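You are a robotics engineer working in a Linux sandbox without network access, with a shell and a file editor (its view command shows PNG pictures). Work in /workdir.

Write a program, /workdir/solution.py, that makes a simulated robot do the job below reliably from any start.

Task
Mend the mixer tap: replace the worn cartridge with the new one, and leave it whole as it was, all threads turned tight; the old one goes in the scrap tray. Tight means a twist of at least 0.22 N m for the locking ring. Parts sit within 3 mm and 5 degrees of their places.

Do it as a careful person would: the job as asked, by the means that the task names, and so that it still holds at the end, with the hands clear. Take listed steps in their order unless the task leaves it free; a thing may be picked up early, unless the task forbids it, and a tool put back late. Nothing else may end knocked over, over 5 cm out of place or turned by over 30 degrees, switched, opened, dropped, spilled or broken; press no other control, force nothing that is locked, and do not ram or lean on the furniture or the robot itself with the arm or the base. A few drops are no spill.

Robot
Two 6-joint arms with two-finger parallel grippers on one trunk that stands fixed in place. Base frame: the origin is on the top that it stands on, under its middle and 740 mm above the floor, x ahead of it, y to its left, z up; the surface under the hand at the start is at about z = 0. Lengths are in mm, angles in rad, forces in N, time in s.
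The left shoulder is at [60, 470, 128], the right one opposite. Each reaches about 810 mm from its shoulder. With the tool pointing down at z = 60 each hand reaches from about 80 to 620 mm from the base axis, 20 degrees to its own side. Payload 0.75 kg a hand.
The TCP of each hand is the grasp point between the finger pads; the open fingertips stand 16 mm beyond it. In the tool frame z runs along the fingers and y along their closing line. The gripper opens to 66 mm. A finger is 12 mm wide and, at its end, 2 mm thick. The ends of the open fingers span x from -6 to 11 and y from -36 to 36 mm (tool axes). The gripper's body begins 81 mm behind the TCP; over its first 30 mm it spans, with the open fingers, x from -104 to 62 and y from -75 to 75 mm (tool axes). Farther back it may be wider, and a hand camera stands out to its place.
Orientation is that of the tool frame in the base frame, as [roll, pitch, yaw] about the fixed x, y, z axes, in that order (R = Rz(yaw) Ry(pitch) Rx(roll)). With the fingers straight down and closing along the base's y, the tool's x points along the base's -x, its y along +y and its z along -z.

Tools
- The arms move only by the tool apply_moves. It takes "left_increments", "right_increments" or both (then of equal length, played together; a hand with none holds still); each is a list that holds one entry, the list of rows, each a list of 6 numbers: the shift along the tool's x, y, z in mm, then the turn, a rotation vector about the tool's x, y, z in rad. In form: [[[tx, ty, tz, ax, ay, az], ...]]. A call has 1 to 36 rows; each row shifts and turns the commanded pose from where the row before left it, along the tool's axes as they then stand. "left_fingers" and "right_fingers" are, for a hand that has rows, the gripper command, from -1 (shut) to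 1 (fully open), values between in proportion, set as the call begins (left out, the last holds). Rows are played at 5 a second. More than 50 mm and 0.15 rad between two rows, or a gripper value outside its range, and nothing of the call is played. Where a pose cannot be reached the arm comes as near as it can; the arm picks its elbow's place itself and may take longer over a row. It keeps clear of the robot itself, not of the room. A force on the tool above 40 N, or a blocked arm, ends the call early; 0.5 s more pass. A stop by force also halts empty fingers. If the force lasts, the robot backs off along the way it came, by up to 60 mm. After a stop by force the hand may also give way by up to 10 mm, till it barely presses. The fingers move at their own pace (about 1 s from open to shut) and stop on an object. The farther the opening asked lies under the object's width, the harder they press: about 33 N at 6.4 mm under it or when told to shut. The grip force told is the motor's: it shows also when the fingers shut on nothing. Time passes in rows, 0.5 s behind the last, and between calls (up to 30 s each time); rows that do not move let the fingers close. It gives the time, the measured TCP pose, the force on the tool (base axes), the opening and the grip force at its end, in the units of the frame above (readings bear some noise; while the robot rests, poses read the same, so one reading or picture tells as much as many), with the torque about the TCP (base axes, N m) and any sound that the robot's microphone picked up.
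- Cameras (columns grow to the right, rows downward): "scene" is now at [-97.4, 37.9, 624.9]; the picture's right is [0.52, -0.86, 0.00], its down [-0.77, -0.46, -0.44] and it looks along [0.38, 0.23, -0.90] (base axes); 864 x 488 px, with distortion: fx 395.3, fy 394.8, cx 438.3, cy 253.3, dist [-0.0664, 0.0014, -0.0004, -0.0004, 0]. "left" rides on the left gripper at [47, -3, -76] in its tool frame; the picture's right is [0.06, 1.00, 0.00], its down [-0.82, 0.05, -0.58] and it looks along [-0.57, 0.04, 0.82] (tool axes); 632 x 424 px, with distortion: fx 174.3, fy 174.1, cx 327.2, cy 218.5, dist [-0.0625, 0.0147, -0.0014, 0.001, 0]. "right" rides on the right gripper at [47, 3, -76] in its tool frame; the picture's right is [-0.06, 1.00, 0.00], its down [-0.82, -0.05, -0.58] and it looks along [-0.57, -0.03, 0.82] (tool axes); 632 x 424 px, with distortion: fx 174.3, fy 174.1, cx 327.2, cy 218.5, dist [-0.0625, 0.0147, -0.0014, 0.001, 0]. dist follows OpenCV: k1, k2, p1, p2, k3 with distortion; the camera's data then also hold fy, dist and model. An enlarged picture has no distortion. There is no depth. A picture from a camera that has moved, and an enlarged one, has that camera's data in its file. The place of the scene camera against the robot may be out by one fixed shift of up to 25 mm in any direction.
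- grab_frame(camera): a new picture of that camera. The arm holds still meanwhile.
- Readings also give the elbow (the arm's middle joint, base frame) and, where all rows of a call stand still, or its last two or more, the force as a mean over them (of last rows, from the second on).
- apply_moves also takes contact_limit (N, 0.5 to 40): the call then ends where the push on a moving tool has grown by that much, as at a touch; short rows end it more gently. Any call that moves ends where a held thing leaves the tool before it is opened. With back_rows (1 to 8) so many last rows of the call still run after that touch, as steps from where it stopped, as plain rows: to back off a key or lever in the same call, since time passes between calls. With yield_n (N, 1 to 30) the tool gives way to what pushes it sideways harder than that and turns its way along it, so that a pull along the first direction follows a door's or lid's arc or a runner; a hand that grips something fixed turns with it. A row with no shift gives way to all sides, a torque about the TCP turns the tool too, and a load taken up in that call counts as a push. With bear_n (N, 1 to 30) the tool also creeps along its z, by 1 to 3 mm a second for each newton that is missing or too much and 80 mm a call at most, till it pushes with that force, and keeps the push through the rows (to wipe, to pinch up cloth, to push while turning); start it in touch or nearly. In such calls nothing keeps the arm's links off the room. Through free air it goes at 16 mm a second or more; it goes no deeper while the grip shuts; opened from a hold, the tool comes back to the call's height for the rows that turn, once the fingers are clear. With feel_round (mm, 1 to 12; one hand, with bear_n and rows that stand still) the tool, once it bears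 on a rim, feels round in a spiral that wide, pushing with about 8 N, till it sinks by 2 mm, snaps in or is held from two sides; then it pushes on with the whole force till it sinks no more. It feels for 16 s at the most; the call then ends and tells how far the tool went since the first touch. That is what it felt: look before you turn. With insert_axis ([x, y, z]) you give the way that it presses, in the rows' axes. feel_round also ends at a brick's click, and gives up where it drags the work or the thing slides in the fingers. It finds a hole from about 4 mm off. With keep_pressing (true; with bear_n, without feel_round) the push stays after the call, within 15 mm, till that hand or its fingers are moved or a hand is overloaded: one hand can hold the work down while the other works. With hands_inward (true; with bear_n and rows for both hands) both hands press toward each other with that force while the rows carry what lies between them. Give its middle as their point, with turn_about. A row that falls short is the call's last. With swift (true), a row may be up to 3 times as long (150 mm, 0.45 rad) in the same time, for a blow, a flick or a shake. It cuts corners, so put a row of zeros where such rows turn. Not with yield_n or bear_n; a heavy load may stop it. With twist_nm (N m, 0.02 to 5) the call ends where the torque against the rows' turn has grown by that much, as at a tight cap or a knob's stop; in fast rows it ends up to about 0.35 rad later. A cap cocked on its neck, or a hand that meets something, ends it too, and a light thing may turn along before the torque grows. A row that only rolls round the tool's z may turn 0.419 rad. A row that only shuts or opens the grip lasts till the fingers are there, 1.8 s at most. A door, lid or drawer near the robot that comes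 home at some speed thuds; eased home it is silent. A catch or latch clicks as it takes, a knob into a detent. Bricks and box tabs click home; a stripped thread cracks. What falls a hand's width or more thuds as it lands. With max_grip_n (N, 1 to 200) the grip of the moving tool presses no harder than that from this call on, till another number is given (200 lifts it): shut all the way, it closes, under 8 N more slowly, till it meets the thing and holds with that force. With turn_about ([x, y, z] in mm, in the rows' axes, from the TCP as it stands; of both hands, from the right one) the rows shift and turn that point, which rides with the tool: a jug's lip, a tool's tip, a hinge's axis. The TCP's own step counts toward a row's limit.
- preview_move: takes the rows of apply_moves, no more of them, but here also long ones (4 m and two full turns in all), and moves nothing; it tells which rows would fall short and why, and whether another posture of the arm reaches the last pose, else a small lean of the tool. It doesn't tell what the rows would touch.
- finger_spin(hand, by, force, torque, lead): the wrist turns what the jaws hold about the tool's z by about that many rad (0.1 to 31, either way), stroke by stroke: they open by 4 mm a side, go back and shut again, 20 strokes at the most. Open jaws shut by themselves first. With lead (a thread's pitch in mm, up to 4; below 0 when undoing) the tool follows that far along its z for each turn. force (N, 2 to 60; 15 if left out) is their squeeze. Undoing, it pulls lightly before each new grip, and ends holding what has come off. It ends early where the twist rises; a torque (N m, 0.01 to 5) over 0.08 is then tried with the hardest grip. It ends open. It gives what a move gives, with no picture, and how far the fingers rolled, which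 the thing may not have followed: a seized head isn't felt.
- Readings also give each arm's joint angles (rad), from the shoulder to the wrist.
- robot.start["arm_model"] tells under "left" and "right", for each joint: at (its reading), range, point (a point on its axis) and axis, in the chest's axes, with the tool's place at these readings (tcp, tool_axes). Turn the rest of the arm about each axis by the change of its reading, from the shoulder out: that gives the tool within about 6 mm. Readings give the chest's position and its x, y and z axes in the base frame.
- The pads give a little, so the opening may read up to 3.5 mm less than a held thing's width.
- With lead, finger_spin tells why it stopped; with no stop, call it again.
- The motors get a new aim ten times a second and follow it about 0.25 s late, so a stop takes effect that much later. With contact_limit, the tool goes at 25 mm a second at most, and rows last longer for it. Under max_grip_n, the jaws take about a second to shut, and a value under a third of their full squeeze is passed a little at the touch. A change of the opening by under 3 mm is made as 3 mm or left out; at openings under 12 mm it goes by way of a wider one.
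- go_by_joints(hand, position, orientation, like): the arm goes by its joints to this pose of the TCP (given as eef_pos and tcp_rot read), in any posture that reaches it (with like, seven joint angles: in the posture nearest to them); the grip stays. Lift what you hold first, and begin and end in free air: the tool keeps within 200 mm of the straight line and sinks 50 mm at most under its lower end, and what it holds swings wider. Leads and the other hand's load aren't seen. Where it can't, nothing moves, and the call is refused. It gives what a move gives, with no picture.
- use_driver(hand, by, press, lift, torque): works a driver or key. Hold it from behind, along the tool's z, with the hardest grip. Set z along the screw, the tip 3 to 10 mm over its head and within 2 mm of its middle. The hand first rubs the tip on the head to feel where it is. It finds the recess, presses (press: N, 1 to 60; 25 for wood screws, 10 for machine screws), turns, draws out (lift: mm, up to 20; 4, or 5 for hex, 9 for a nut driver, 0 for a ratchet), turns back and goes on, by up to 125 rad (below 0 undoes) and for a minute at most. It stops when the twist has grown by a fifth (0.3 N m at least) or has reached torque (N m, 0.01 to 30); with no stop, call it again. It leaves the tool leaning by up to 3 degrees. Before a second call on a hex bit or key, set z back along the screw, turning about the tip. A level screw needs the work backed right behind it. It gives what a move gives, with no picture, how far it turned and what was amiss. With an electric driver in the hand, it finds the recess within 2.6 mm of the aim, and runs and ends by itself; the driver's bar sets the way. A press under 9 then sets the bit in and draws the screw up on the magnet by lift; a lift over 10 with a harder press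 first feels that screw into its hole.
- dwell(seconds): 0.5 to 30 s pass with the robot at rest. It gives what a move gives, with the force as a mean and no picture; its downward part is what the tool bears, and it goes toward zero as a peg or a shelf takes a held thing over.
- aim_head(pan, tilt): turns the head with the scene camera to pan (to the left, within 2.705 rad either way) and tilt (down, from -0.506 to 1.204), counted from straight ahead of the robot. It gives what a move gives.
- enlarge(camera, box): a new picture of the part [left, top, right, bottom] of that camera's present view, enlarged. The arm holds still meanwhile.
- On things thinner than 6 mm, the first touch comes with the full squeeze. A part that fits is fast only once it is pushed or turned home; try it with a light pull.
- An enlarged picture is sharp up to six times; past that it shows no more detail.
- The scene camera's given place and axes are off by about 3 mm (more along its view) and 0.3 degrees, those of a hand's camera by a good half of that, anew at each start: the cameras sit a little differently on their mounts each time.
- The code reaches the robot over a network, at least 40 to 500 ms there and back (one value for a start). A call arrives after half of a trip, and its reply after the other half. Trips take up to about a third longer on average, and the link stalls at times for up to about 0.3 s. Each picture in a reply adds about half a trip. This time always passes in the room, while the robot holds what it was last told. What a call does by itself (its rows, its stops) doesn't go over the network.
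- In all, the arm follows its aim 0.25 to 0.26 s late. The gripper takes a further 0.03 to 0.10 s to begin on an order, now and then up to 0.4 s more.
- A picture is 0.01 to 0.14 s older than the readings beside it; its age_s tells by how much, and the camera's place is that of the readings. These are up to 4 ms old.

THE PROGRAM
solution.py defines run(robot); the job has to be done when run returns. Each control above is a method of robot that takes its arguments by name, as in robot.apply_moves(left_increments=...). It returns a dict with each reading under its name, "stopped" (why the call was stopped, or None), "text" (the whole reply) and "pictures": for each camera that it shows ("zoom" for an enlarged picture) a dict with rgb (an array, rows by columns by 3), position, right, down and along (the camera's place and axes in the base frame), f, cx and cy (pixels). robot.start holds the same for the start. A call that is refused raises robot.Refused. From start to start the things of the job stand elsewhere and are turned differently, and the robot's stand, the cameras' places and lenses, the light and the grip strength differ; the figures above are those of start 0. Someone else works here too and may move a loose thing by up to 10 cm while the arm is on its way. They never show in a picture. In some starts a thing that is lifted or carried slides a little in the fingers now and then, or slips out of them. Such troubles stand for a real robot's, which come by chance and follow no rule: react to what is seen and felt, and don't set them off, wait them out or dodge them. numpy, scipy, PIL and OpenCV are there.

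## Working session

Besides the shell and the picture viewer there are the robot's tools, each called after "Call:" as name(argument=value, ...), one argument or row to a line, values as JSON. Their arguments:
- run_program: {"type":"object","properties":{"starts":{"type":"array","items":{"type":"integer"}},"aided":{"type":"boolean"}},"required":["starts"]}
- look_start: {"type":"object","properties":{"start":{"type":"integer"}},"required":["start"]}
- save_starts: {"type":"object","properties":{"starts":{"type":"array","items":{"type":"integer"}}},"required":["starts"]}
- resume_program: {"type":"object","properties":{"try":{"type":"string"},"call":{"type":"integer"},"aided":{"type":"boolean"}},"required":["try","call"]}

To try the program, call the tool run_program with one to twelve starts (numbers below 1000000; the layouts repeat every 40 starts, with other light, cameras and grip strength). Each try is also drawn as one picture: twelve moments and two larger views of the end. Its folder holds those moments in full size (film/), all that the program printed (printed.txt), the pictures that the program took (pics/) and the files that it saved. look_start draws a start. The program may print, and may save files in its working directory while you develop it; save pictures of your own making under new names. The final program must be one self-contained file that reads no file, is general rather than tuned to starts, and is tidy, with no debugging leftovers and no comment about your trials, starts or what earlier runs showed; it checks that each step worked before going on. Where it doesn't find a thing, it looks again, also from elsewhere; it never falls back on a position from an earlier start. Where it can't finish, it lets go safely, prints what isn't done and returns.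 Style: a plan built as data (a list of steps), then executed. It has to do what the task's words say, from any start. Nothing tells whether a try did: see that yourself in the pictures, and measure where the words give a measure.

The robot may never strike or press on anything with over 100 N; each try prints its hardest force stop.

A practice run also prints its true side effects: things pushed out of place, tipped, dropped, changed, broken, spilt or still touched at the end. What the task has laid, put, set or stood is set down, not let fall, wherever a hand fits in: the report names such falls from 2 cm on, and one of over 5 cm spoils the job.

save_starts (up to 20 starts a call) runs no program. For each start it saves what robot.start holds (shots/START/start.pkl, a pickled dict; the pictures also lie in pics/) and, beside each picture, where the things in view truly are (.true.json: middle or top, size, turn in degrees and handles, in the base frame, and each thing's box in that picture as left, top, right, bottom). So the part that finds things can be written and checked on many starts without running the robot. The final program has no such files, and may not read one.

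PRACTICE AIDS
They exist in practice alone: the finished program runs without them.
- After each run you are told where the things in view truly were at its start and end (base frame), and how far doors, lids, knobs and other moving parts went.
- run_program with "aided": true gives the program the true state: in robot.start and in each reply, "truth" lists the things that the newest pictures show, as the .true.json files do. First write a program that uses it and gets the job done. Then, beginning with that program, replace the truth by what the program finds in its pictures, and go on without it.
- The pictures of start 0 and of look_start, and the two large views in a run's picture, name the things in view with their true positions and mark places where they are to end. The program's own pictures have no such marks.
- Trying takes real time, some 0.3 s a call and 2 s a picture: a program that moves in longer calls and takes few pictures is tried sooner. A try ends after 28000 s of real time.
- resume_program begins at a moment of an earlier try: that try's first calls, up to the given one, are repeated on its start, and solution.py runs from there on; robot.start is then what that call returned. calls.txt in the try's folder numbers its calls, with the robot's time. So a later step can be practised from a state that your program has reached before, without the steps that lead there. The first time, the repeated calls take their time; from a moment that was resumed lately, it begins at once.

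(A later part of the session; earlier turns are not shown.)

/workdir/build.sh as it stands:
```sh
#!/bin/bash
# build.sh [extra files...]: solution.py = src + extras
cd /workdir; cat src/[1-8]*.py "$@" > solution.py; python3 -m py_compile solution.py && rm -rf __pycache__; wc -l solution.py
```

```bash
cd /workdir && ./build.sh dev_tail.py && cat src/40_view* src/50_models* src/55_calib* src/57_parts* src/58_match* src/60_table*
```

```text
1839 solution.py
# ---------------------------------------------------------------- pictures

def stated_pose(picture):
    left, _, right = np.linalg.svd(np.column_stack([picture[axis] for axis in ("right", "down", "along")]))
    return frame(picture["position"], left @ right)


class View:
    """A picture with its lens and the pose of its camera."""

    def __init__(self, picture, pose):
        self.rgb, self.pose, self.angles = picture["rgb"], pose, None
        self.focal = np.array([picture["f"], picture.get("fy", picture["f"])])
        self.centre = np.array([picture["cx"], picture["cy"]])
        self.distortion = np.array(picture.get("dist", np.zeros(5)), float)
        self.size = np.array(self.rgb.shape[1::-1])
        self.covered = np.zeros(self.rgb.shape[:2], np.uint8)       # by the fingers
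        self.colours = None

    def pixels(self, points, camera=None):
        """Where points appear; those behind or far beside the camera land outside the picture."""
        local = placed(inverse(self.pose if camera is None else camera), points)
        depth = np.maximum(local[..., 2], 1e-3)
        x, y = local[..., 0] / depth, local[..., 1] / depth
        k1, k2, p1, p2, _ = self.distortion
        square = np.minimum(x * x + y * y, 6)
        gain = 1 + k1 * square + k2 * square * square
        bent = np.stack([x * gain + 2 * p1 * x * y + p2 * (square + 2 * x * x),
                         y * gain + p1 * (square + 2 * y * y) + 2 * p2 * x * y], -1)
        return np.clip(self.centre + self.focal * bent, -1e4, 1e4)

    def on_level(self, pixels, height):
        """The points of a level plane that these pixels show."""
        flat = ((np.reshape(pixels, (-1, 1, 2)) - self.centre) / self.focal).astype(float)
        flat = cv2.undistortPoints(flat, np.eye(3), self.distortion)[:, 0]
        rays = np.column_stack([flat, np.ones(len(flat))]) @ self.pose[:3, :3].T
        return self.pose[:3, 3] + rays * ((height - self.pose[2, 3]) / np.minimum(rays[:, 2:], -1e-3))

    def box_round(self, points):
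        pixels = np.clip(self.pixels(points), 0, self.size)
        low, high = pixels.min(0), pixels.max(0)
        half = self.size / 2 * np.clip(((high - low + 8) / self.size).max(), 1 / 6, 1)
        middle = np.clip((low + high) / 2, half, self.size - half)
        return [int(round(edge)) for edge in np.r_[middle - half, middle + half]]

    def read(self, image, points):
        """The values of an image at the places where points appear; NaN outside it."""
        return sample(image, self.pixels(points))

    def cover(self, points):
        """Count the outline round these points as covered."""
        cv2.fillConvexPoly(self.covered, cv2.convexHull(self.pixels(points).round().astype(np.int32)), 1)

    def table_colour(self):
        """The log colour of the table top, which serves as the white balance."""
        log = log_colour(self.rgb)
        red, yellow = log[..., 0] - log[..., 1], log[..., 1] - log[..., 2]
        likely = (log[..., 1] > 4.1) & (yellow > 0.16) & (yellow < 0.6) & (self.rgb.max(2) < 250)
        votes, reds, yellows = np.histogram2d(red[likely], yellow[likely], [60, 44], [[0, 0.6], [0.16, 0.6]],
                                              weights=(np.exp(log[..., 1]) * yellow)[likely] ** 2)
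        row, column = np.unravel_index(gaussian_filter(votes, 2).argmax(), votes.shape)
        alike = likely & (np.hypot(red - reds[row], yellow - yellows[column]) < 0.06)
        if alike.sum() < 500:
            raise Trouble("the table top is not in sight")
        return np.median(log[alike], axis=0)


def log_colour(rgb):
    return np.log(cv2.GaussianBlur(rgb.astype(np.float32), (0, 0), 0.8) + 4)


class Colours:
    """How much redder, yellower and lighter than the table top each pixel is, and what it may show."""

    def __init__(self, rgb, wood):
        log = log_colour(rgb) - wood
        self.warmth = rgb.astype(np.float32) / np.exp(wood) @ [1, 0, -0.72]
        self.redness, self.yellowness, self.light = log[..., 0] - log[..., 1], log[..., 1] - log[..., 2], log[..., 1]
        self.dark = self.light < -1.1
        self.blue = (self.redness + self.yellowness < -0.85) & (self.light > -1.8)
        self.not_blue = ~self.blue
        self.red = (self.redness > 0.35) & (self.yellowness < 0.1) & (log[..., 0] > -1.2)
        self.brass = (self.yellowness > 0.28) & (self.redness < 0.4) & (self.light > -2.4)
        self.grey = (self.yellowness < -0.13) & ~self.blue & ~self.red
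        self.wood = ~(self.dark | self.blue | self.red | self.brass | self.grey)


def sample(image, pixels):
    return map_coordinates(image.astype(np.float32, copy=False), [pixels[..., 1], pixels[..., 0]], order=1, cval=np.nan)


class Plan:
    """A grid over a level plane, for maps seen from above."""

    def __init__(self, middle, reach, cell, height):
        axis = np.arange(-reach, reach + cell / 2, cell)
        x, y = np.meshgrid(axis + middle[0], axis + middle[1])
        self.points, self.cell = np.dstack([x, y, np.full(x.shape, float(height))]), cell

    def map(self, view, image):
        return np.nan_to_num(view.read(image, self.points)).astype(np.float32)

    def rectangle(self, half, yaw, reach):
        """A stencil of a rectangle turned by yaw, in a square of the given reach."""
        axis = np.arange(-(reach // self.cell), reach // self.cell + 1) * self.cell
        x, y = np.meshgrid(axis, axis)
        along, across = x * np.cos(yaw) + y * np.sin(yaw), y * np.cos(yaw) - x * np.sin(yaw)
        return ((np.abs(along) < half[0]) & (np.abs(across) < half[1])).astype(np.float32)

    def best_rectangle(self, inside, outside, half, band, yaws):
        """The pose and score of the rectangle with the most of one map in it and of the other round it."""
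        best, reach = (None, -np.inf), length(np.add(half, band))
        for yaw in yaws:
            core = self.rectangle(half, yaw, reach)
            rim = self.rectangle(np.add(half, band), yaw, reach) - core
            score = sum(cv2.filter2D(image, -1, stencil / stencil.sum(), borderType=cv2.BORDER_CONSTANT)
                        for image, stencil in ((inside, core), (outside, rim)))
            if score.max() > best[1]:
                best = upright(self.points[np.unravel_index(score.argmax(), score.shape)], yaw), score.max()
        return best


class Edges:
    """Points on the edges of a model, each with the edge's direction, matched to a picture."""

    def __init__(self, view, camera, points, tangents, channels, reach, least, signed=False):
        """camera is the camera's pose in the model's frame. Looks for the strongest step within reach pixels.

        With signed, only a rise of the one channel toward the right of the edge's direction counts.
        """
        centres = view.pixels(points, camera)
        along = unit(view.pixels(points + 0.1 * tangents, camera) - centres)
        normals = np.column_stack([-along[:, 1], along[:, 0]])
        offsets = np.arange(-reach - 4, reach + 4.01, 0.5)
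        lines = centres[:, None] + offsets[:, None] * normals[:, None]
        profiles = np.array([sum(sample(channel, lines + side * along[:, None]) for side in (-2.5, -0.8, 0.8, 2.5)) / 4
                             for channel in channels])
        slopes = gaussian_filter1d(np.nan_to_num(profiles), 2.4, axis=2, order=1) * 6
        strength = (slopes[0] if signed else np.sqrt((slopes ** 2).sum(0)))[:, 7:-7]
        offsets, rows = offsets[7:-7], np.arange(len(points))
        peaks = (strength[:, 1:-1] >= strength[:, :-2]) & (strength[:, 1:-1] >= strength[:, 2:])
        worth = peaks * np.minimum(strength[:, 1:-1], 4 * least + 0.1 * strength[:, 1:-1])
        best = 1 + (worth * (1 - 0.6 * np.abs(offsets[1:-1]) / reach)).argmax(1)
        before, peak, after = (strength[rows, best + side] for side in (-1, 0, 1))
        fine = 0.25 * (before - after) / np.minimum(before - 2 * peak + after, -1e-6)
        self.inside = np.isfinite(profiles).all((0, 2))
        self.found = self.inside & (peak > least) & peaks[rows, best - 1]
        self.view, self.points, self.normals = view, points[self.found], normals[self.found]
        self.targets = (centres + (offsets[best] + fine)[:, None] * normals)[self.found]

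    def misses(self, camera):
        """How far, in pixels, each matched point lies from its edge."""
        return ((self.view.pixels(self.points, camera) - self.targets) * self.normals).sum(1)


class Spot:
    """A point of a model matched to a pixel. It counts as much as many points on edges."""

    def __init__(self, view, point, pixel):
        self.view, self.point, self.pixel = view, point, pixel

    def misses(self, camera):
        return np.tile((self.view.pixels(self.point, camera) - self.pixel) / 3, 120)


def robust_fit(misses, values, spread, scale, rounds=5):
    """The values, about spread away from zero, that make the misses least. Misses beyond scale count little."""
    for _ in range(rounds):
        now = misses(values)
        slopes = np.array([misses(values + step) - now for step in np.diag(spread * 1e-4)]) / 1e-4
        weighted = slopes * 0.2 / (scale ** 2 + now ** 2)
        values = values - spread * np.linalg.solve(weighted @ slopes.T + np.eye(len(values)), weighted @ now + values / spread)
    return values


def polyline(corners, spacing):
    """Points along a chain of straight edges, clear of the corners, and their directions."""
    points, tangents = [], []
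    for start, end in zip(np.array(corners[:-1], float), np.array(corners[1:], float)):
        count = max(2, int(length(end - start) / spacing))
        points.append(start + (end - start) * ((np.arange(count) + 1) / (count + 1))[:, None])
        tangents.append(np.tile(unit(end - start), (count, 1)))
    return np.vstack(points), np.vstack(tangents)


# ---------------------------------------------------------------- shapes

BLOCK = np.array([84.1, 74.1])      # half sizes of the stone block, along and across the spout
BLOCK_TOP = 40.0
HUB_TOP = 191.0                     # with the hot and cold mark on it
MARK_PITCH = 5.3                    # from the middle of the red square to that of the blue one
NO_EDGES = (np.zeros((0, 3)), np.zeros((0, 3)))


def finger_outline(width, beyond=(22, 30)):
    """The corners of the outline of each fingertip as the hand camera sees it, in the tool frame."""
    outer, inner = beyond
    one = np.array([[8.3 + 0.21 * outer, 2 + 0.41 * outer, FINGERTIP - outer], [8.3, 2, FINGERTIP], [8.3, 0, FINGERTIP],
                    [-1.35, 0, FINGERTIP], [-1.35 - 0.17 * inner, 0, FINGERTIP - inner]]) + [0, width / 2, 0]
    return one, one[::-1] * [1, -1, 1]


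def finger_edges(width):
    return lines(1.0, *(corners[k:k + 2] for corners in finger_outline(width) for k in (0, 2, 3)))


def finger_mask(view, hand):
    """The pixels that the fingers cover, with a margin."""
    mask = np.zeros(view.rgb.shape[:2], np.uint8)
    for corners, side in zip(finger_outline(hand.width, (60, 80)), (1, -1)):
        ring = np.vstack([corners, [10, side * 90, -60]])
        points = np.vstack([np.linspace(a, b, 12) for a, b in zip(ring, np.roll(ring, -1, 0))])
        cv2.fillPoly(mask, [view.pixels(points, hand.mount).round().astype(np.int32)], 1)
    size = 2 * int(view.focal[0] / 130) + 3
    return cv2.dilate(mask, np.ones((size, size), np.uint8))


def balls(start, end, radius):
    """A rod as a row of balls: x, y, z and radius."""
    centres = np.linspace(start, end, int(length(np.subtract(end, start)) / 8) + 2)
    return np.column_stack([centres, np.full(len(centres), float(radius))])


def balls_at(pose, local):
    return np.column_stack([placed(pose, local[:, :3]), local[:, 3]])


def circles(*sizes):
    """Points on level circles, given by radius and height, and their directions."""
    rings = [(radius, height, angle) for radius, height in sizes
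             for angle in np.linspace(0, 2 * np.pi, int(2 * radius) + 24, endpoint=False)]
    radius, height, angle = np.array(rings).T
    cos, sin = np.cos(angle), np.sin(angle)
    return np.column_stack([radius * cos, radius * sin, height]), np.column_stack([-sin, cos, 0 * cos])


def lines(spacing, *chains):
    return joined(*(polyline(corners, spacing) for corners in chains))


def flank_lines(eye, drums):
    """The straight outlines of drums (radius, foot, top) as seen from an eye."""
    chains = []
    for radius, foot, top in drums:
        for side in (1, -1) if length(eye[:2]) > radius else ():
            angle = np.arctan2(eye[1], eye[0]) + side * np.arccos(radius / length(eye[:2]))
            chains.append([[radius * np.cos(angle), radius * np.sin(angle), z] for z in (foot, top)])
    return lines(1.0, *chains)


def joined(*edges):
    return tuple(np.vstack(part) for part in zip(NO_EDGES, *edges))


def hidden(points, eye, drums):
    """Which points lie behind one of the drums (radius, foot, top) as seen from an eye above them."""
    covered = np.zeros(len(points), bool)
    for radius, foot, top in drums:
        slope = (eye - points)[:, :2] / (eye - points)[:, 2:]
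        nearest = points[:, 2] - (points[:, :2] * slope).sum(1) / np.maximum((slope ** 2).sum(1), 1e-9)
        height = np.clip(nearest, np.maximum(foot, points[:, 2]), top)
        covered |= (points[:, 2] < top) & (length(points[:, :2] + slope * (height - points[:, 2])[:, None]) < radius)
    return covered


# ---------------------------------------------------------------- the tap and the arm's errors

def find_block(view):
    """The tap's place and long axis from a picture of the whole table, or None."""
    colours = view.colours
    size = max(1.0, view.focal[0] / 130)
    rough = cv2.GaussianBlur(np.abs(colours.light - cv2.GaussianBlur(colours.light, (0, 0), 1.5 * size)), (0, 0), 1.5 * size)
    mean = cv2.GaussianBlur(colours.light, (0, 0), 2 * size)
    stone = colours.grey * np.clip(rough / 0.15, 0, 1) * np.clip((0.1 - mean) / 0.3, 0, 1) * (mean > -1.25)
    plan = Plan([250, 0], 560, 5, BLOCK_TOP)
    pose, score = plan.best_rectangle(plan.map(view, stone), 0.7 * plan.map(view, colours.wood), BLOCK, 25,
                                      np.radians(np.arange(0, 180, 10)))
    return at_height(pose, 0) if score > 1.0 else None


def blobs(mask, least=4):
    """The connected parts of a mask, as arrays of pixels, largest first."""
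    count, labels, stats, _ = cv2.connectedComponentsWithStats(mask.astype(np.uint8))
    order = [k for k in 1 + np.argsort(-stats[1:, 4]) if stats[k, 4] >= least][:40]
    return [np.argwhere(labels == k)[:, ::-1].astype(float) for k in order]


def find_mark(view, near, reach):
    """The pixels of the red and of the blue square on the lever's hub near a point, or None."""
    colours, spots = view.colours, []
    for mask in (colours.red, colours.redness + colours.yellowness < -0.7):
        spots.append([])
        for blob in blobs(mask):
            ground = view.on_level(blob, near[2])
            size = ground.std(0)
< truncated lines 297-458 >
..., 0), (26.6, 22.7), (24.1, 25.2), (12.5, 25.2))
    faces = {"brass": [(18, 25.2), (25.4, 24), (26.6, 12)]}


class Cartridge(Part):
    seat, height, radius, period, clear = 112, 68, 20.5, np.pi, 44
    grip, width, opening, tilt_cost = 58, 20.5, 40, 25
    drums = [(17.2, 0, 36.9), (10.7, 37, 48.9), (4.7, 49, 66.4)]
    flanks = [(17.5, 14, 36), (4.9, 51, 66)]
    lines = lines(0.6, *([[x, side * y, 28] for x, y in [(-3.5, 17.4), (-3.5, 20.75), (3.5, 20.75), (3.5, 17.4)]]
                         for side in (1, -1)))

    def __init__(self, name, colour, band):
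        super().__init__(name)
        self.circles = circles((17.5, band), (17.5, 37), (16.5, 38), (11.05, 38), (11.05, 49), (10, 50),
                               (4.9, 50), (4.9, 66.5), (3.5, 68))
        self.faces = {colour: [(14, 38)], "brass": [(3.5, 54), (3.5, 61), (3.5, 67)]}

    def tinted(self, view, pose):
        shoulder = circles((14, 38))[0]
        shoulder = shoulder[~hidden(shoulder, (inverse(pose) @ view.pose)[:3, 3], self.drums)]
        tint = np.nanmedian(view.read(view.colours.redness + view.colours.yellowness, placed(pose, shoulder)))
        return tint < -0.55 if "blue" in self.faces else tint > -0.45

    def blindness(self, yaw):
        return np.cos(yaw) ** 2


MARK = np.array([[0, 0, HUB_TOP - Lever.seat]])
LEVER, RING = Lever("lever"), Ring("locking ring")
WORN, NEW = Cartridge("worn cartridge", "not_blue", 1), Cartridge("new cartridge", "blue", 12.5)


# ---------------------------------------------------------------- finding parts in pictures

GOOD_FIT = 0.58                     # the share of a part's outline that has to show in a picture


def nudged(pose, values):
    """A pose shifted and turned along its own axes."""
    return pose @ frame(values[:3], rotation(values[3:]))


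def span(reach, step):
    return np.arange(-int(reach / step), int(reach / step) + 1) * step


def lattice(*axes):
    return np.stack(np.meshgrid(*axes), -1).reshape(-1, len(axes))


def moved(pose, shifts, turns, pivot):
    """Copies of a pose, each turned about a point and shifted."""
    poses = np.tile(pose, (len(shifts), 1, 1))
    turns = Rotation.from_rotvec(turns).as_matrix()
    poses[:, :3, :3] = turns @ pose[:3, :3]
    poses[:, :3, 3] = pivot + turns @ (pose[:3, 3] - pivot) + shifts
    return poses


class Match:
    """Lays the outline of a part over a picture."""

    def __init__(self, view, part):
        self.view, self.part = view, part
        self.mark = None            # the pixels of the lever's hot and cold mark
        log = np.log(view.rgb.astype(np.float32) + 12)
        self.channels = [log[..., 1], 1.5 * (log[..., 0] - log[..., 1]), 1.5 * (log[..., 1] - log[..., 2])]

    def grain(self, pose):
        """The size of a pixel at the part."""
        return length(placed(pose, [0, 0, self.part.height / 2]) - self.view.pose[:3, 3]) / self.view.focal[0]

    def _facing(self, pose, edges):
        """Those of the points, with their directions, that the part itself does not hide."""
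        clear = ~hidden(edges[0], (inverse(pose) @ self.view.pose)[:3, 3], self.part.drums)
        return edges[0][clear], edges[1][clear]

    def _round_edges(self, pose):
        return joined(self.part.circles, flank_lines((inverse(pose) @ self.view.pose)[:3, 3], self.part.flanks))

    def _visible(self, pose, edges):
        points, tangents = self._facing(pose, edges)
        clear = self.view.read(self.view.covered, placed(pose, points)) == 0
        return points[clear], tangents[clear]

    def _steps(self, blur):
        """The squares and the product of the picture's slopes along its rows and columns."""
        smooth = [cv2.GaussianBlur(channel, (0, 0), blur) for channel in self.channels]
        down, right = np.array([np.gradient(channel) for channel in smooth]).transpose(1, 0, 2, 3) * 2.5 * blur
        steps = np.dstack([(right * right).sum(0), (right * down).sum(0), (down * down).sum(0)])
        steps[self.view.covered > 0] = steps[[0, -1]] = steps[:, [0, -1]] = 0
        return steps

    def _worth(self, steps, points, tangents):
        """For each point, from -1 to 1, how well the picture shows an edge that runs its way."""
        pixels = self.view.pixels(points)
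        x, y = np.moveaxis(unit(self.view.pixels(points + 0.1 * tangents) - pixels), -1, 0)
        column, row = np.moveaxis(np.clip(pixels.round().astype(int), 0, self.view.size - 1), -1, 0)
        xx, xy, yy = np.moveaxis(steps[row, column], -1, 0)
        across, along = np.sqrt(np.abs([xx * y * y - 2 * xy * x * y + yy * x * x, xx * x * x + 2 * xy * x * y + yy * y * y]))
        return (across - along) / (across + along + 0.15)

    def roundness(self, pose, poses, step):
        """How well the round edges fit at each of these poses, which lie near pose and about step apart."""
        points, tangents = (values[::3] for values in self._facing(pose, self._round_edges(pose)))
        steps = self._steps(max(1.0, 0.5 * step / self.grain(pose)))
        return np.concatenate([self._worth(steps, each_placed(batch, points), tangents @ batch[:, :3, :3].swapaxes(1, 2)).mean(1)
                               for batch in np.array_split(poses, len(poses) // 2000 + 1)])

    def likeness(self, pose, poses):
        """For each of these poses near pose, the share of the part's least fitting face that has its colour."""
        eye, shares = (inverse(pose) @ self.view.pose)[:3, 3], []
        for colour, sizes in self.part.faces.items():
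            points = circles(*sizes)[0][::4]
            points = points[~hidden(points, eye, [drum for drum in self.part.drums if drum[1] > sizes[0][1] - 2])]
            pixels = self.view.pixels(each_placed(poses, points))
            open_to_view = sample(self.view.covered, pixels) == 0
            right = open_to_view & (sample(getattr(self.view.colours, colour), pixels) > 0.5)
            shares.append(right.sum(1) / np.maximum(open_to_view.sum(1), 0.3 * len(points)))
        return np.min(shares, axis=0)

    def best_place(self, pose, axes, reaches):
        """The pose at which the round edges fit best, searched from coarse to fine.

        The reaches are: along the first and the second of the axes, along the line of sight, and round the second axis.
        """
        middle, units = placed(pose, [0, 0, 0.7 * self.part.height]), np.array([1, 1, 2.5, 0.035])
        ways = np.array([axes[:3, 0], axes[:3, 1], unit(middle - self.view.pose[:3, 3])])
        values = lattice(*(span(reach, 2) for reach in reaches / units))
        for step in (2, 1, 0.5):
            poses = moved(pose, (values * units)[:, :3] @ ways, (values * units)[:, 3:] * ways[1], middle)
            scores = self.roundness(pose, poses, step) + 0.4 * self.likeness(pose, poses)
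            if self.mark is not None:
                off = length(self.view.pixels(each_placed(poses, MARK))[:, 0] - self.mark.mean(0))
                scores -= 0.2 * off * self.grain(pose) / step
            near = lattice(*([-0.5, 0, 0.5] if reach else [0] for reach in reaches)) * step
            values = np.unique((values[np.argsort(-scores)[:50], None] + near).reshape(-1, 4), axis=0)
        return poses[scores.argmax()]

    def best_turn(self, pose, reach, doubt=0.0):
        """The pose turned about its axis so that the straight edges fit best."""
        if self.mark is not None:
            seen = mark_pose(self.view, self.mark, placed(pose, MARK)[0, 2])
            return pose @ upright([0, 0, 0], yaw_of(seen) - yaw_of(pose))
        steps, best = self._steps(max(1.0, 0.25 / self.grain(pose))), (-np.inf, pose)
        for yaw in span(reach, 0.02) if len(self.part.lines[0]) else []:
            turned = pose @ upright([0, 0, 0], yaw)
            points, tangents = self._visible(turned, self.part.lines)
            worth = self._worth(steps, placed(turned, points), tangents @ turned[:3, :3].T).sum() / np.sqrt(len(points) + 10)
            best = max(best, (worth - doubt * abs(yaw), turned), key=lambda option: option[0])
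        return best[1]

    def refine(self, pose, spread):
        """The pose that fits best, about spread away along the part's axes, and the share of the outline that it explains."""
        def misses(values):
            return edges.misses(inverse(nudged(pose, values)) @ self.view.pose)

        values = np.zeros(6)
        outline = joined(self._round_edges(pose), self.part.lines)
        for reach in np.maximum(np.array([1.0, 0.6, 0.4]) / self.grain(pose), 2).round():
            points, tangents = self._visible(nudged(pose, values), outline)
            if len(points) < 50:
                return pose, 0.0
            edges = Edges(self.view, inverse(nudged(pose, values)) @ self.view.pose, points, tangents, self.channels, reach, 0.06)
            values = robust_fit(misses, values, np.array(spread, float), reach / 3)
        return nudged(pose, values), np.sum(np.abs(misses(values)) < max(1.0, 0.25 / self.grain(pose))) / len(points)

    def candidates(self, near, reach, count):
        """The places within reach of a pose that look most like the part standing there."""
        step = max(2.5, 2 * self.grain(near))
        shifts = lattice(span(reach, step), span(reach, step), [0])
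        poses = moved(near, shifts, 0 * shifts, 0)
        scores = self.likeness(near, poses) + 1.5 * self.roundness(near, poses, step)
        for _ in range(count):
            best = poses[scores.argmax()]
            scores[length(poses[:, :3, 3] - best[:3, 3]) < 25] = -np.inf
            yield best

    def standing(self, pose, reach, rise, lean=0.01):
        """The part's pose if it stands upright within reach of this one and within rise of its height; else None."""
        if self.part is LEVER:
            top = placed(pose, MARK)[0]
            self.mark = find_mark(self.view, top, reach + rise + 15)
            if self.mark is None:
                return None
            pose, reach = frame(mark_pose(self.view, self.mark, top[2])[:3, 3] - top) @ pose, 1
        pose = self.best_place(pose, np.eye(4), [reach, reach, 1.2 * rise, 0])
        pose, share = self.refine(self.best_turn(pose, np.pi / 2), [3, 3, 3, lean, lean, 0.1])
        return pose if share > GOOD_FIT and self.part.tinted(self.view, pose) else None

    def in_fingers(self, tool, held):
        """The part's pose if the fingers hold it about like this; it may have slid and swung between them."""
        pose = tool @ held
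        if self.part is LEVER:
            self.mark = find_mark(self.view, placed(pose, MARK)[0], 25)
        poses = [pose, self.best_place(pose, tool, [14, 2, 15, 0.36])]
        turn = 0.3 * (self.part.blindness(yaw_of(held)) < 0.7)
        fits = [self.refine(self.best_turn(pose, turn, 5), [3, 3, 3, 0.03, 0.03, 0.05]) for pose in poses]
        pose, share = max(fits, key=lambda fit: fit[1])
        return pose if share > GOOD_FIT else None


# ---------------------------------------------------------------- keeping clear

TAP_BALLS = np.vstack([balls([0, 0, 60], [0, 0, 165], 26), balls([0, 0, 75], [192, 0, 124], 12),
                       balls([192, 0, 124], [192, 0, 102], 11)]
                      + [balls([-65, y, 20], [65, y, 20], 26) for y in range(-55, 56, 22)])
POST_BALLS = np.vstack([balls([0, 0, 0], [0, 0, 35], 45), balls([0, 0, 40], [-160, 0, 560], 30)])
TRAY = np.array([70.0, 50.0])       # half sizes
TRAY_FLOOR, TRAY_RIM = 4.0, 24.0


def clearance(tool, opening, obstacles):
    """The least gap between the obstacles and the hand, on its way along its axis to this pose."""
    x, y, z = placed(inverse(tool), obstacles[:, :3]).T
    back = np.clip(FINGERTIP - z, 0, 97)
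    fingers = [np.maximum(-2 - 0.17 * back - x, x - 9 - 0.21 * back), np.abs(y) - opening / 2 - 3 - 0.41 * back, z - FINGERTIP]
    body = [np.maximum(-104 - x, x - 62), np.abs(y) - 75, z + 81]
    camera = [np.abs(x - 47) - 20, np.abs(y) - 22, z + 58]
    boxes = np.array([fingers, body, camera]).transpose(0, 2, 1)
    return (length(np.maximum(boxes, 0)) + np.minimum(boxes.max(2), 0) - obstacles[:, 3]).min()


def rod_clearance(middle, direction, radius, obstacles):
    """The least gap between the obstacles and a thing that is drawn away in this direction."""
    offsets = obstacles[:, :3] - middle
    return (length(offsets - np.maximum(offsets @ direction, 0)[:, None] * direction) - obstacles[:, 3] - radius).min()


class Table:
    """Where the table top is bare, and how high the unknown things on it may stand."""

    def __init__(self, view, tap):
        self.plan = Plan([250, 0], 650, 5, 0)
        self.update(view)
        low = cv2.dilate(self.plan.map(view, view.colours.red | view.colours.blue), np.ones((7, 7))) > 0.5
        near_tap = np.all(np.abs(placed(inverse(tap), self.plan.points)[..., :2]) < BLOCK + 30, axis=2)
        regions = cv2.connectedComponents(((self.bare > 0) | low | near_tap).astype(np.uint8))[1]
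        unknown = (regions != regions[near_tap][0]).astype(np.uint8)
        height = np.minimum(2.75 * cv2.distanceTransform(unknown, cv2.DIST_L2, 5) * self.plan.cell, 270)
        slopes = (height > 40) & (cv2.erode(height, np.ones((5, 5))) < 270)
        tops = np.dstack([self.plan.points[..., :2], height, np.full(height.shape, 4.0)])
        self.unknown = tops[::2, ::2][slopes[::2, ::2]]
        self.fixed = np.vstack([self.unknown, POST_BALLS, balls_at(tap, TAP_BALLS)])

    def update(self, view):
        bare = (self.plan.map(view, view.colours.wood) > 0.5).astype(np.uint8)
        self.bare = cv2.distanceTransform(cv2.morphologyEx(bare, cv2.MORPH_CLOSE, np.ones((5, 5))), cv2.DIST_L2, 5) * self.plan.cell

    def room(self, places):
        """How far these places are from the nearest spot that is not bare table."""
        return np.nan_to_num(sample(self.bare, (places[..., :2] - self.plan.points[0, 0, :2]) / self.plan.cell))

    def passable(self, start, end):
        """Whether a thing can be carried straight from one place to the other."""
        tall = self.unknown[self.unknown[:, 2] > 140, :2]
        return all(length(tall - place).min(initial=1e3) > 70 for place in np.linspace(start[:2], end[:2], 15))


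def find_tray(view):
    """The pose of the red tray in a picture, which may show only a part of it; or None."""
    red = (view.colours.redness > 0.27) & (view.colours.yellowness < 0.12) & (view.covered == 0)
    best, best_share = None, 0.8
    for blob in blobs(red, 150)[:3]:
        plan = Plan(np.median(view.on_level(blob[::7], TRAY_RIM), axis=0), 170, 3, TRAY_RIM)
        votes = plan.map(view, (1.0 - view.covered) * (2.0 * red - 1))
        pose, _ = plan.best_rectangle(votes, -0.6 * votes, TRAY, 15, np.radians(np.arange(0, 180, 5)))
        inside = votes[np.all(np.abs(placed(inverse(pose), plan.points)[..., :2]) < TRAY, axis=2)]
        share = np.sum(inside > 0) / max(np.sum(inside != 0), 0.3 * len(inside))
        if share > best_share:
            best, best_share = at_height(pose, TRAY_FLOOR), share
    return best
```

Call:
run_program(
  starts=[0,1,2,3,4,5,6,7,8,9,10,11],
  aided=true,
)

```text
start 0: the program ran to its end; ended at 502 s after 412 calls; force stops 0; side effects: none; picture: runs/019_start0/film.png
truly, at the start (base frame, mm): new cartridge middle [401.0, 157.0, 34.0], turned 57.0 degrees; locking ring middle [320.0, 20.0, 141.0], turned -90.0 degrees; tap lever middle [320.0, 58.0, 177.0], turned -90.0 degrees; tray top [227.0, 398.0, 4.0], turned -119.0 degrees; scrap tray middle [227.0, 398.0, 13.0], turned -119.0 degrees; leaflet middle [577.0, 167.0, 133.0], turned -85.0 degrees
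truly, at the end (base frame, mm): new cartridge middle [320.0, 20.0, 146.0], turned 90.0 degrees; locking ring middle [320.0, 20.0, 141.0], turned -175.0 degrees; tap lever middle [320.0, 58.0, 177.0], turned -90.0 degrees; worn cartridge middle [223.0, 415.0, 38.0], turned -39.0 degrees; tray top [227.0, 398.0, 4.0], turned -119.0 degrees; scrap tray middle [227.0, 398.0, 13.0], turned -119.0 degrees; shelf stud box middle [110.0, 670.0, 14.0], turned -172.0 degrees
The tap is mended.
calls 412 clock 501.7 real 528

start 1: the program ran to its end; ended at 722 s after 502 calls; force stops 0; side effects: none; picture: runs/019_start1/film.png
truly, at the start (base frame, mm): new cartridge middle [260.0, -45.0, 34.0], turned 21.0 degrees; locking ring middle [130.0, 130.0, 141.0], turned 90.0 degrees; tap lever middle [130.0, 92.0, 177.0], turned 90.0 degrees; tray top [115.0, -262.0, 4.0], turned 89.0 degrees; shelf stud box middle [340.0, -520.0, 14.0], turned 8.0 degrees; scrap tray middle [115.0, -262.0, 13.0], turned 89.0 degrees
truly, at the end (base frame, mm): new cartridge middle [129.0, 129.0, 146.0], turned 90.0 degrees; locking ring middle [130.0, 130.0, 141.0], turned -22.0 degrees; tap lever middle [130.0, 92.0, 177.0], turned 90.0 degrees; worn cartridge middle [120.0, -265.0, 38.0], turned -49.0 degrees; tray top [115.0, -262.0, 4.0], turned 89.0 degrees; shelf stud box middle [340.0, -520.0, 14.0], turned 8.0 degrees; scrap tray middle [115.0, -262.0, 13.0], turned 89.0 degrees
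Trouble: there is no room for the worn cartridge.
The tap is mended.
calls 502 clock 722.4 real 682

start 2: the program ran to its end; ended at 646 s after 397 calls; force stops 0; side effects: none; picture: runs/019_start2/film.png
truly, at the start (base frame, mm): new cartridge middle [186.0, 109.0, 34.0], turned -157.0 degrees; locking ring middle [320.0, 20.0, 141.0], turned -90.0 degrees; tap lever middle [320.0, 58.0, 177.0], turned -90.0 degrees; tray top [257.0, 315.0, 4.0], turned 1.0 degrees; scrap tray middle [257.0, 315.0, 13.0], turned 1.0 degrees; leaflet middle [578.0, 78.0, 133.0], turned -77.0 degrees
truly, at the end (base frame, mm): new cartridge middle [320.0, 20.0, 146.0], turned -91.0 degrees; locking ring middle [320.0, 20.0, 141.0], turned 149.0 degrees; tap lever middle [320.0, 58.0, 177.0], turned -90.0 degrees; worn cartridge middle [251.0, 321.0, 38.0], turned -128.0 degrees; tray top [258.0, 315.0, 4.0], turned 1.0 degrees; scrap tray middle [258.0, 315.0, 13.0], turned 1.0 degrees; shelf stud box middle [110.0, 670.0, 14.0], turned -172.0 degrees
The tap is mended.
calls 397 clock 645.5 real 630

start 3: the program ran to its end; ended at 570 s after 435 calls; force stops 0; side effects: none; picture: runs/019_start3/film.png
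truly, at the start (base frame, mm): new cartridge middle [165.0, 53.0, 34.0], turned -118.0 degrees; locking ring middle [320.0, 20.0, 141.0], turned -90.0 degrees; tap lever middle [320.0, 58.0, 177.0], turned -90.0 degrees; tray top [161.0, 272.0, 4.0], turned 89.0 degrees; scrap tray middle [161.0, 272.0, 13.0], turned 89.0 degrees; leaflet middle [552.0, 92.0, 133.0], turned -72.0 degrees
truly, at the end (base frame, mm): new cartridge middle [319.0, 20.0, 146.0], turned -91.0 degrees; locking ring middle [320.0, 20.0, 141.0], turned 155.0 degrees; tap lever middle [320.0, 58.0, 177.0], turned -90.0 degrees; worn cartridge middle [150.0, 280.0, 38.0], turned -89.0 degrees; tray top [161.0, 272.0, 4.0], turned 89.0 degrees; scrap tray middle [161.0, 272.0, 13.0], turned 89.0 degrees; shelf stud box middle [110.0, 670.0, 14.0], turned -172.0 degrees
Trouble: the fingers missed the lever.
The tap is mended.
calls 435 clock 570.3 real 570

start 4: the program ran to its end; ended at 617 s after 427 calls; force stops 0; side effects: none; picture: runs/019_start4/film.png
truly, at the start (base frame, mm): new cartridge middle [89.0, 113.0, 34.0], turned 2.0 degrees; locking ring middle [170.0, -30.0, 141.0], turned -90.0 degrees; tap lever middle [170.0, 8.0, 177.0], turned -90.0 degrees; tray top [116.0, 251.0, 4.0], turned -83.0 degrees; scrap tray middle [116.0, 251.0, 13.0], turned -83.0 degrees
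truly, at the end (base frame, mm): locking ring middle [170.0, -30.0, 141.0], turned -137.0 degrees; tap lever middle [170.0, 8.0, 177.0], turned -90.0 degrees; worn cartridge middle [114.0, 251.0, 38.0], turned -144.0 degrees; tray top [116.0, 251.0, 4.0], turned -83.0 degrees; scrap tray middle [116.0, 251.0, 13.0], turned -83.0 degrees
The tap is mended.
calls 427 clock 616.6 real 603

start 5: the program ran to its end; ended at 523 s after 408 calls; force stops 0; side effects: none; picture: runs/019_start5/film.png
truly, at the start (base frame, mm): new cartridge middle [102.0, 237.0, 34.0], turned -61.0 degrees; locking ring middle [320.0, 20.0, 141.0], turned -90.0 degrees; tap lever middle [320.0, 58.0, 177.0], turned -90.0 degrees; tray top [287.0, 282.0, 4.0], turned -49.0 degrees; scrap tray middle [287.0, 282.0, 13.0], turned -49.0 degrees
truly, at the end (base frame, mm): locking ring middle [320.0, 20.0, 141.0], turned -165.0 degrees; tap lever middle [319.0, 58.0, 177.0], turned -89.0 degrees; worn cartridge middle [285.0, 293.0, 38.0], turned 15.0 degrees; tray top [287.0, 282.0, 4.0], turned -49.0 degrees; scrap tray middle [287.0, 282.0, 13.0], turned -49.0 degrees; shelf stud box middle [110.0, 670.0, 14.0], turned -172.0 degrees
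The tap is mended.
calls 408 clock 522.5 real 540

start 6: the program ran to its end; ended at 559 s after 445 calls; force stops 0; side effects: none; picture: runs/019_start6/film.png
truly, at the start (base frame, mm): new cartridge middle [169.0, 197.0, 34.0], turned 134.0 degrees; locking ring middle [320.0, 20.0, 141.0], turned -90.0 degrees; tap lever middle [320.0, 58.0, 177.0], turned -90.0 degrees; tray top [310.0, 290.0, 4.0], turned -55.0 degrees; scrap tray middle [310.0, 290.0, 13.0], turned -55.0 degrees
truly, at the end (base frame, mm): locking ring middle [320.0, 20.0, 141.0], turned -171.0 degrees; tap lever middle [320.0, 58.0, 177.0], turned -90.0 degrees; worn cartridge middle [304.0, 301.0, 38.0], turned 11.0 degrees; tray top [310.0, 290.0, 4.0], turned -55.0 degrees; scrap tray middle [310.0, 290.0, 13.0], turned -55.0 degrees; shelf stud box middle [110.0, 670.0, 14.0], turned -172.0 degrees
Trouble: the fingers missed the lever.
The tap is mended.
calls 445 clock 559.3 real 562

start 7: the program ran to its end; ended at 526 s after 435 calls; force stops 0; side effects: none; picture: runs/019_start7/film.png
truly, at the start (base frame, mm): new cartridge middle [67.0, 171.0, 34.0], turned 161.0 degrees; locking ring middle [170.0, -30.0, 141.0], turned -90.0 degrees; tap lever middle [170.0, 8.0, 177.0], turned -90.0 degrees; tray top [202.0, 343.0, 4.0], turned -121.0 degrees; scrap tray middle [202.0, 343.0, 13.0], turned -121.0 degrees
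truly, at the end (base frame, mm): new cartridge middle [169.0, -31.0, 146.0], turned -90.0 degrees; locking ring middle [170.0, -30.0, 141.0], turned 163.0 degrees; tap lever middle [170.0, 8.0, 177.0], turned -90.0 degrees; worn cartridge middle [209.0, 357.0, 38.0], turned -35.0 degrees; tray top [202.0, 343.0, 4.0], turned -121.0 degrees; scrap tray middle [202.0, 343.0, 13.0], turned -121.0 degrees
The tap is mended.
calls 435 clock 525.6 real 527

start 8: the program ran to its end; ended at 538 s after 421 calls; force stops 0; side effects: none; picture: runs/019_start8/film.png
truly, at the start (base frame, mm): new cartridge middle [75.0, 299.0, 34.0], turned -66.0 degrees; locking ring middle [170.0, -30.0, 141.0], turned -90.0 degrees; tap lever middle [170.0, 8.0, 177.0], turned -90.0 degrees; tray top [54.0, 147.0, 4.0], turned -15.0 degrees; leaflet middle [383.0, 68.0, 133.0], turned -75.0 degrees; scrap tray middle [54.0, 147.0, 13.0], turned -15.0 degrees
truly, at the end (base frame, mm): new cartridge middle [169.0, -30.0, 146.0], turned 90.0 degrees; locking ring middle [170.0, -30.0, 141.0], turned 77.0 degrees; tap lever middle [170.0, 8.0, 177.0], turned -90.0 degrees; worn cartridge middle [52.0, 149.0, 38.0], turned 173.0 degrees; tray top [54.0, 147.0, 4.0], turned -15.0 degrees
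The tap is mended.
calls 421 clock 537.7 real 560

start 9: the program ran to its end; ended at 581 s after 459 calls; force stops 0; side effects: none; picture: runs/019_start9/film.png
truly, at the start (base frame, mm): new cartridge middle [60.0, 233.0, 34.0], turned -3.0 degrees; locking ring middle [170.0, -30.0, 141.0], turned -90.0 degrees; tap lever middle [170.0, 8.0, 177.0], turned -90.0 degrees; tray top [217.0, 315.0, 4.0], turned -71.0 degrees; scrap tray middle [217.0, 315.0, 13.0], turned -71.0 degrees
truly, at the end (base frame, mm): new cartridge middle [169.0, -29.0, 146.0], turned 90.0 degrees; locking ring middle [170.0, -30.0, 141.0], turned 46.0 degrees; tap lever middle [170.0, 8.0, 177.0], turned -90.0 degrees; worn cartridge middle [216.0, 320.0, 38.0], turned -46.0 degrees; tray top [217.0, 315.0, 4.0], turned -71.0 degrees; scrap tray middle [217.0, 315.0, 13.0], turned -71.0 degrees
Trouble: the fingers missed the lever.
The tap is mended.
calls 459 clock 580.6 real 582

start 10: the program ran to its end; ended at 570 s after 419 calls; force stops 0; side effects: none; picture: runs/019_start10/film.png
truly, at the start (base frame, mm): new cartridge middle [191.0, 194.0, 34.0], turned 179.0 degrees; locking ring middle [220.0, 20.0, 141.0], turned -90.0 degrees; tap lever middle [220.0, 58.0, 177.0], turned -90.0 degrees; tray top [331.0, 407.0, 4.0], turned -59.0 degrees; scrap tray middle [331.0, 407.0, 13.0], turned -59.0 degrees
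truly, at the end (base frame, mm): new cartridge middle [220.0, 19.0, 146.0], turned 89.0 degrees; locking ring middle [220.0, 20.0, 141.0], turned 177.0 degrees; tap lever middle [220.0, 58.0, 177.0], turned -90.0 degrees; worn cartridge middle [338.0, 421.0, 38.0], turned -38.0 degrees; tray top [331.0, 407.0, 4.0], turned -59.0 degrees; scrap tray middle [331.0, 407.0, 13.0], turned -59.0 degrees
The tap is mended.
calls 419 clock 569.5 real 573

start 11: the program ran to its end; ended at 593 s after 459 calls; force stops 0; side effects: none; picture: runs/019_start11/film.png
truly, at the start (base frame, mm): new cartridge middle [191.0, 366.0, 34.0], turned -80.0 degrees; locking ring middle [320.0, 20.0, 141.0], turned -90.0 degrees; tap lever middle [320.0, 58.0, 177.0], turned -90.0 degrees; tray top [326.0, 263.0, 4.0], turned -76.0 degrees; scrap tray middle [326.0, 263.0, 13.0], turned -76.0 degrees; leaflet middle [600.0, 130.0, 133.0], turned -81.0 degrees
truly, at the end (base frame, mm): locking ring middle [320.0, 20.0, 141.0], turned -169.0 degrees; tap lever middle [320.0, 58.0, 177.0], turned -90.0 degrees; worn cartridge middle [329.0, 275.0, 38.0], turned -148.0 degrees; tray top [326.0, 263.0, 4.0], turned -76.0 degrees; scrap tray middle [326.0, 263.0, 13.0], turned -76.0 degrees; shelf stud box middle [110.0, 670.0, 14.0], turned -172.0 degrees
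Trouble: the scrap tray cannot be reached in this grip.
The tap is mended.
calls 459 clock 592.7 real 580
```

```bash
cd /workdir && cat lg.py; for s in 0 1 2 3 4 5 6 7 8 9 10 11; do echo == $s; python3 lg.py 19 $s 'TROUBLE|CAL|STOP|on_tap.*seat|Traceback' | cut -c1-170; done
```

```text
import sys,re
# lg.py run start pattern [from to]
run,s=sys.argv[1:3]; pat=sys.argv[3] if len(sys.argv)>3 else ''; lo,hi=(map(int,sys.argv[4:6]) if len(sys.argv)>5 else (0,99999)); n=0
for l in open(f'runs/{run}_start{s}/log.txt'):
    l=l.rstrip(); m=re.match(r' *(\d+) ',l)
    if m: n=int(m[1])
    if lo<=n<=hi and re.search(pat,l):
        if m and re.match(r' *\d+ +[\d.]+ [lr] ',l): l='%d %s %s%s'%(n,l[12],'/'.join(l[14:58].split()[0].split('/')[-3:])[-24:],re.sub(' +',' ',l[58:])); l=re.sub(r'stopped in row \d+ \(\w+ hand\): (.{0,40}).*?(heard.*)?$',r'STOP \1 \2',l)
        print(re.sub(' +',' ',l)[:200])
== 0
== 1
== 2
== 3
== 4
== 5
== 6
== 7
== 8
== 9
== 10
== 11Traceback (most recent call last):
  File "/workdir/lg.py", line 4, in <module>
    for l in open(f'runs/{run}_start{s}/log.txt'):
             ~~~~^^^^^^^^^^^^^^^^^^^^^^^^^^^^^^^^
FileNotFoundError: [Errno 2] No such file or directory: 'runs/19_start0/log.txt'
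Traceback (most recent call last):
  File "/workdir/lg.py", line 4, in <module>
    for l in open(f'runs/{run}_start{s}/log.txt'):
             ~~~~^^^^^^^^^^^^^^^^^^^^^^^^^^^^^^^^
FileNotFoundError: [Errno 2] No such file or directory: 'runs/19_start1/log.txt'
Traceback (most recent call last):
  File "/workdir/lg.py", line 4, in <module>
    for l in open(f'runs/{run}_start{s}/log.txt'):
             ~~~~^^^^^^^^^^^^^^^^^^^^^^^^^^^^^^^^
FileNotFoundError: [Errno 2] No such file or directory: 'runs/19_start2/log.txt'
Traceback (most recent call last):
  File "/workdir/lg.py", line 4, in <module>
    for l in open(f'runs/{run}_start{s}/log.txt'):
             ~~~~^^^^^^^^^^^^^^^^^^^^^^^^^^^^^^^^
FileNotFoundError: [Errno 2] No such file or directory: 'runs/19_start3/log.txt'
Traceback (most recent call last):
  File "/workdir/lg.py", line 4, in <module>
    for l in open(f'runs/{run}_start{s}/log.txt'):
             ~~~~^^^^^^^^^^^^^^^^^^^^^^^^^^^^^^^^
FileNotFoundError: [Errno 2] No such file or directory: 'runs/19_start4/log.txt'
Traceback (most recent call last):
  File "/workdir/lg.py", line 4, in <module>
    for l in open(f'runs/{run}_start{s}/log.txt'):
             ~~~~^^^^^^^^^^^^^^^^^^^^^^^^^^^^^^^^
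FileNotFoundError: [Errno 2] No such file or directory: 'runs/19_start5/log.txt'
Traceback (most recent call last):
  File "/workdir/lg.py", line 4, in <module>
    for l in open(f'runs/{run}_start{s}/log.txt'):
             ~~~~^^^^^^^^^^^^^^^^^^^^^^^^^^^^^^^^
FileNotFoundError: [Errno 2] No such file or directory: 'runs/19_start6/log.txt'
Traceback (most recent call last):
  File "/workdir/lg.py", line 4, in <module>
    for l in open(f'runs/{run}_start{s}/log.txt'):
             ~~~~^^^^^^^^^^^^^^^^^^^^^^^^^^^^^^^^
FileNotFoundError: [Errno 2] No such file or directory: 'runs/19_start7/log.txt'
Traceback (most recent call last):
  File "/workdir/lg.py", line 4, in <module>
    for l in open(f'runs/{run}_start{s}/log.txt'):
             ~~~~^^^^^^^^^^^^^^^^^^^^^^^^^^^^^^^^
FileNotFoundError: [Errno 2] No such file or directory: 'runs/19_start8/log.txt'
Traceback (most recent call last):
  File "/workdir/lg.py", line 4, in <module>
    for l in open(f'runs/{run}_start{s}/log.txt'):
             ~~~~^^^^^^^^^^^^^^^^^^^^^^^^^^^^^^^^
FileNotFoundError: [Errno 2] No such file or directory: 'runs/19_start9/log.txt'
Traceback (most recent call last):
  File "/workdir/lg.py", line 4, in <module>
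    for l in open(f'runs/{run}_start{s}/log.txt'):
             ~~~~^^^^^^^^^^^^^^^^^^^^^^^^^^^^^^^^
FileNotFoundError: [Errno 2] No such file or directory: 'runs/19_start10/log.txt'
Traceback (most recent call last):
  File "/workdir/lg.py", line 4, in <module>
    for l in open(f'runs/{run}_start{s}/log.txt'):
             ~~~~^^^^^^^^^^^^^^^^^^^^^^^^^^^^^^^^
FileNotFoundError: [Errno 2] No such file or directory: 'runs/19_start11/log.txt'
```

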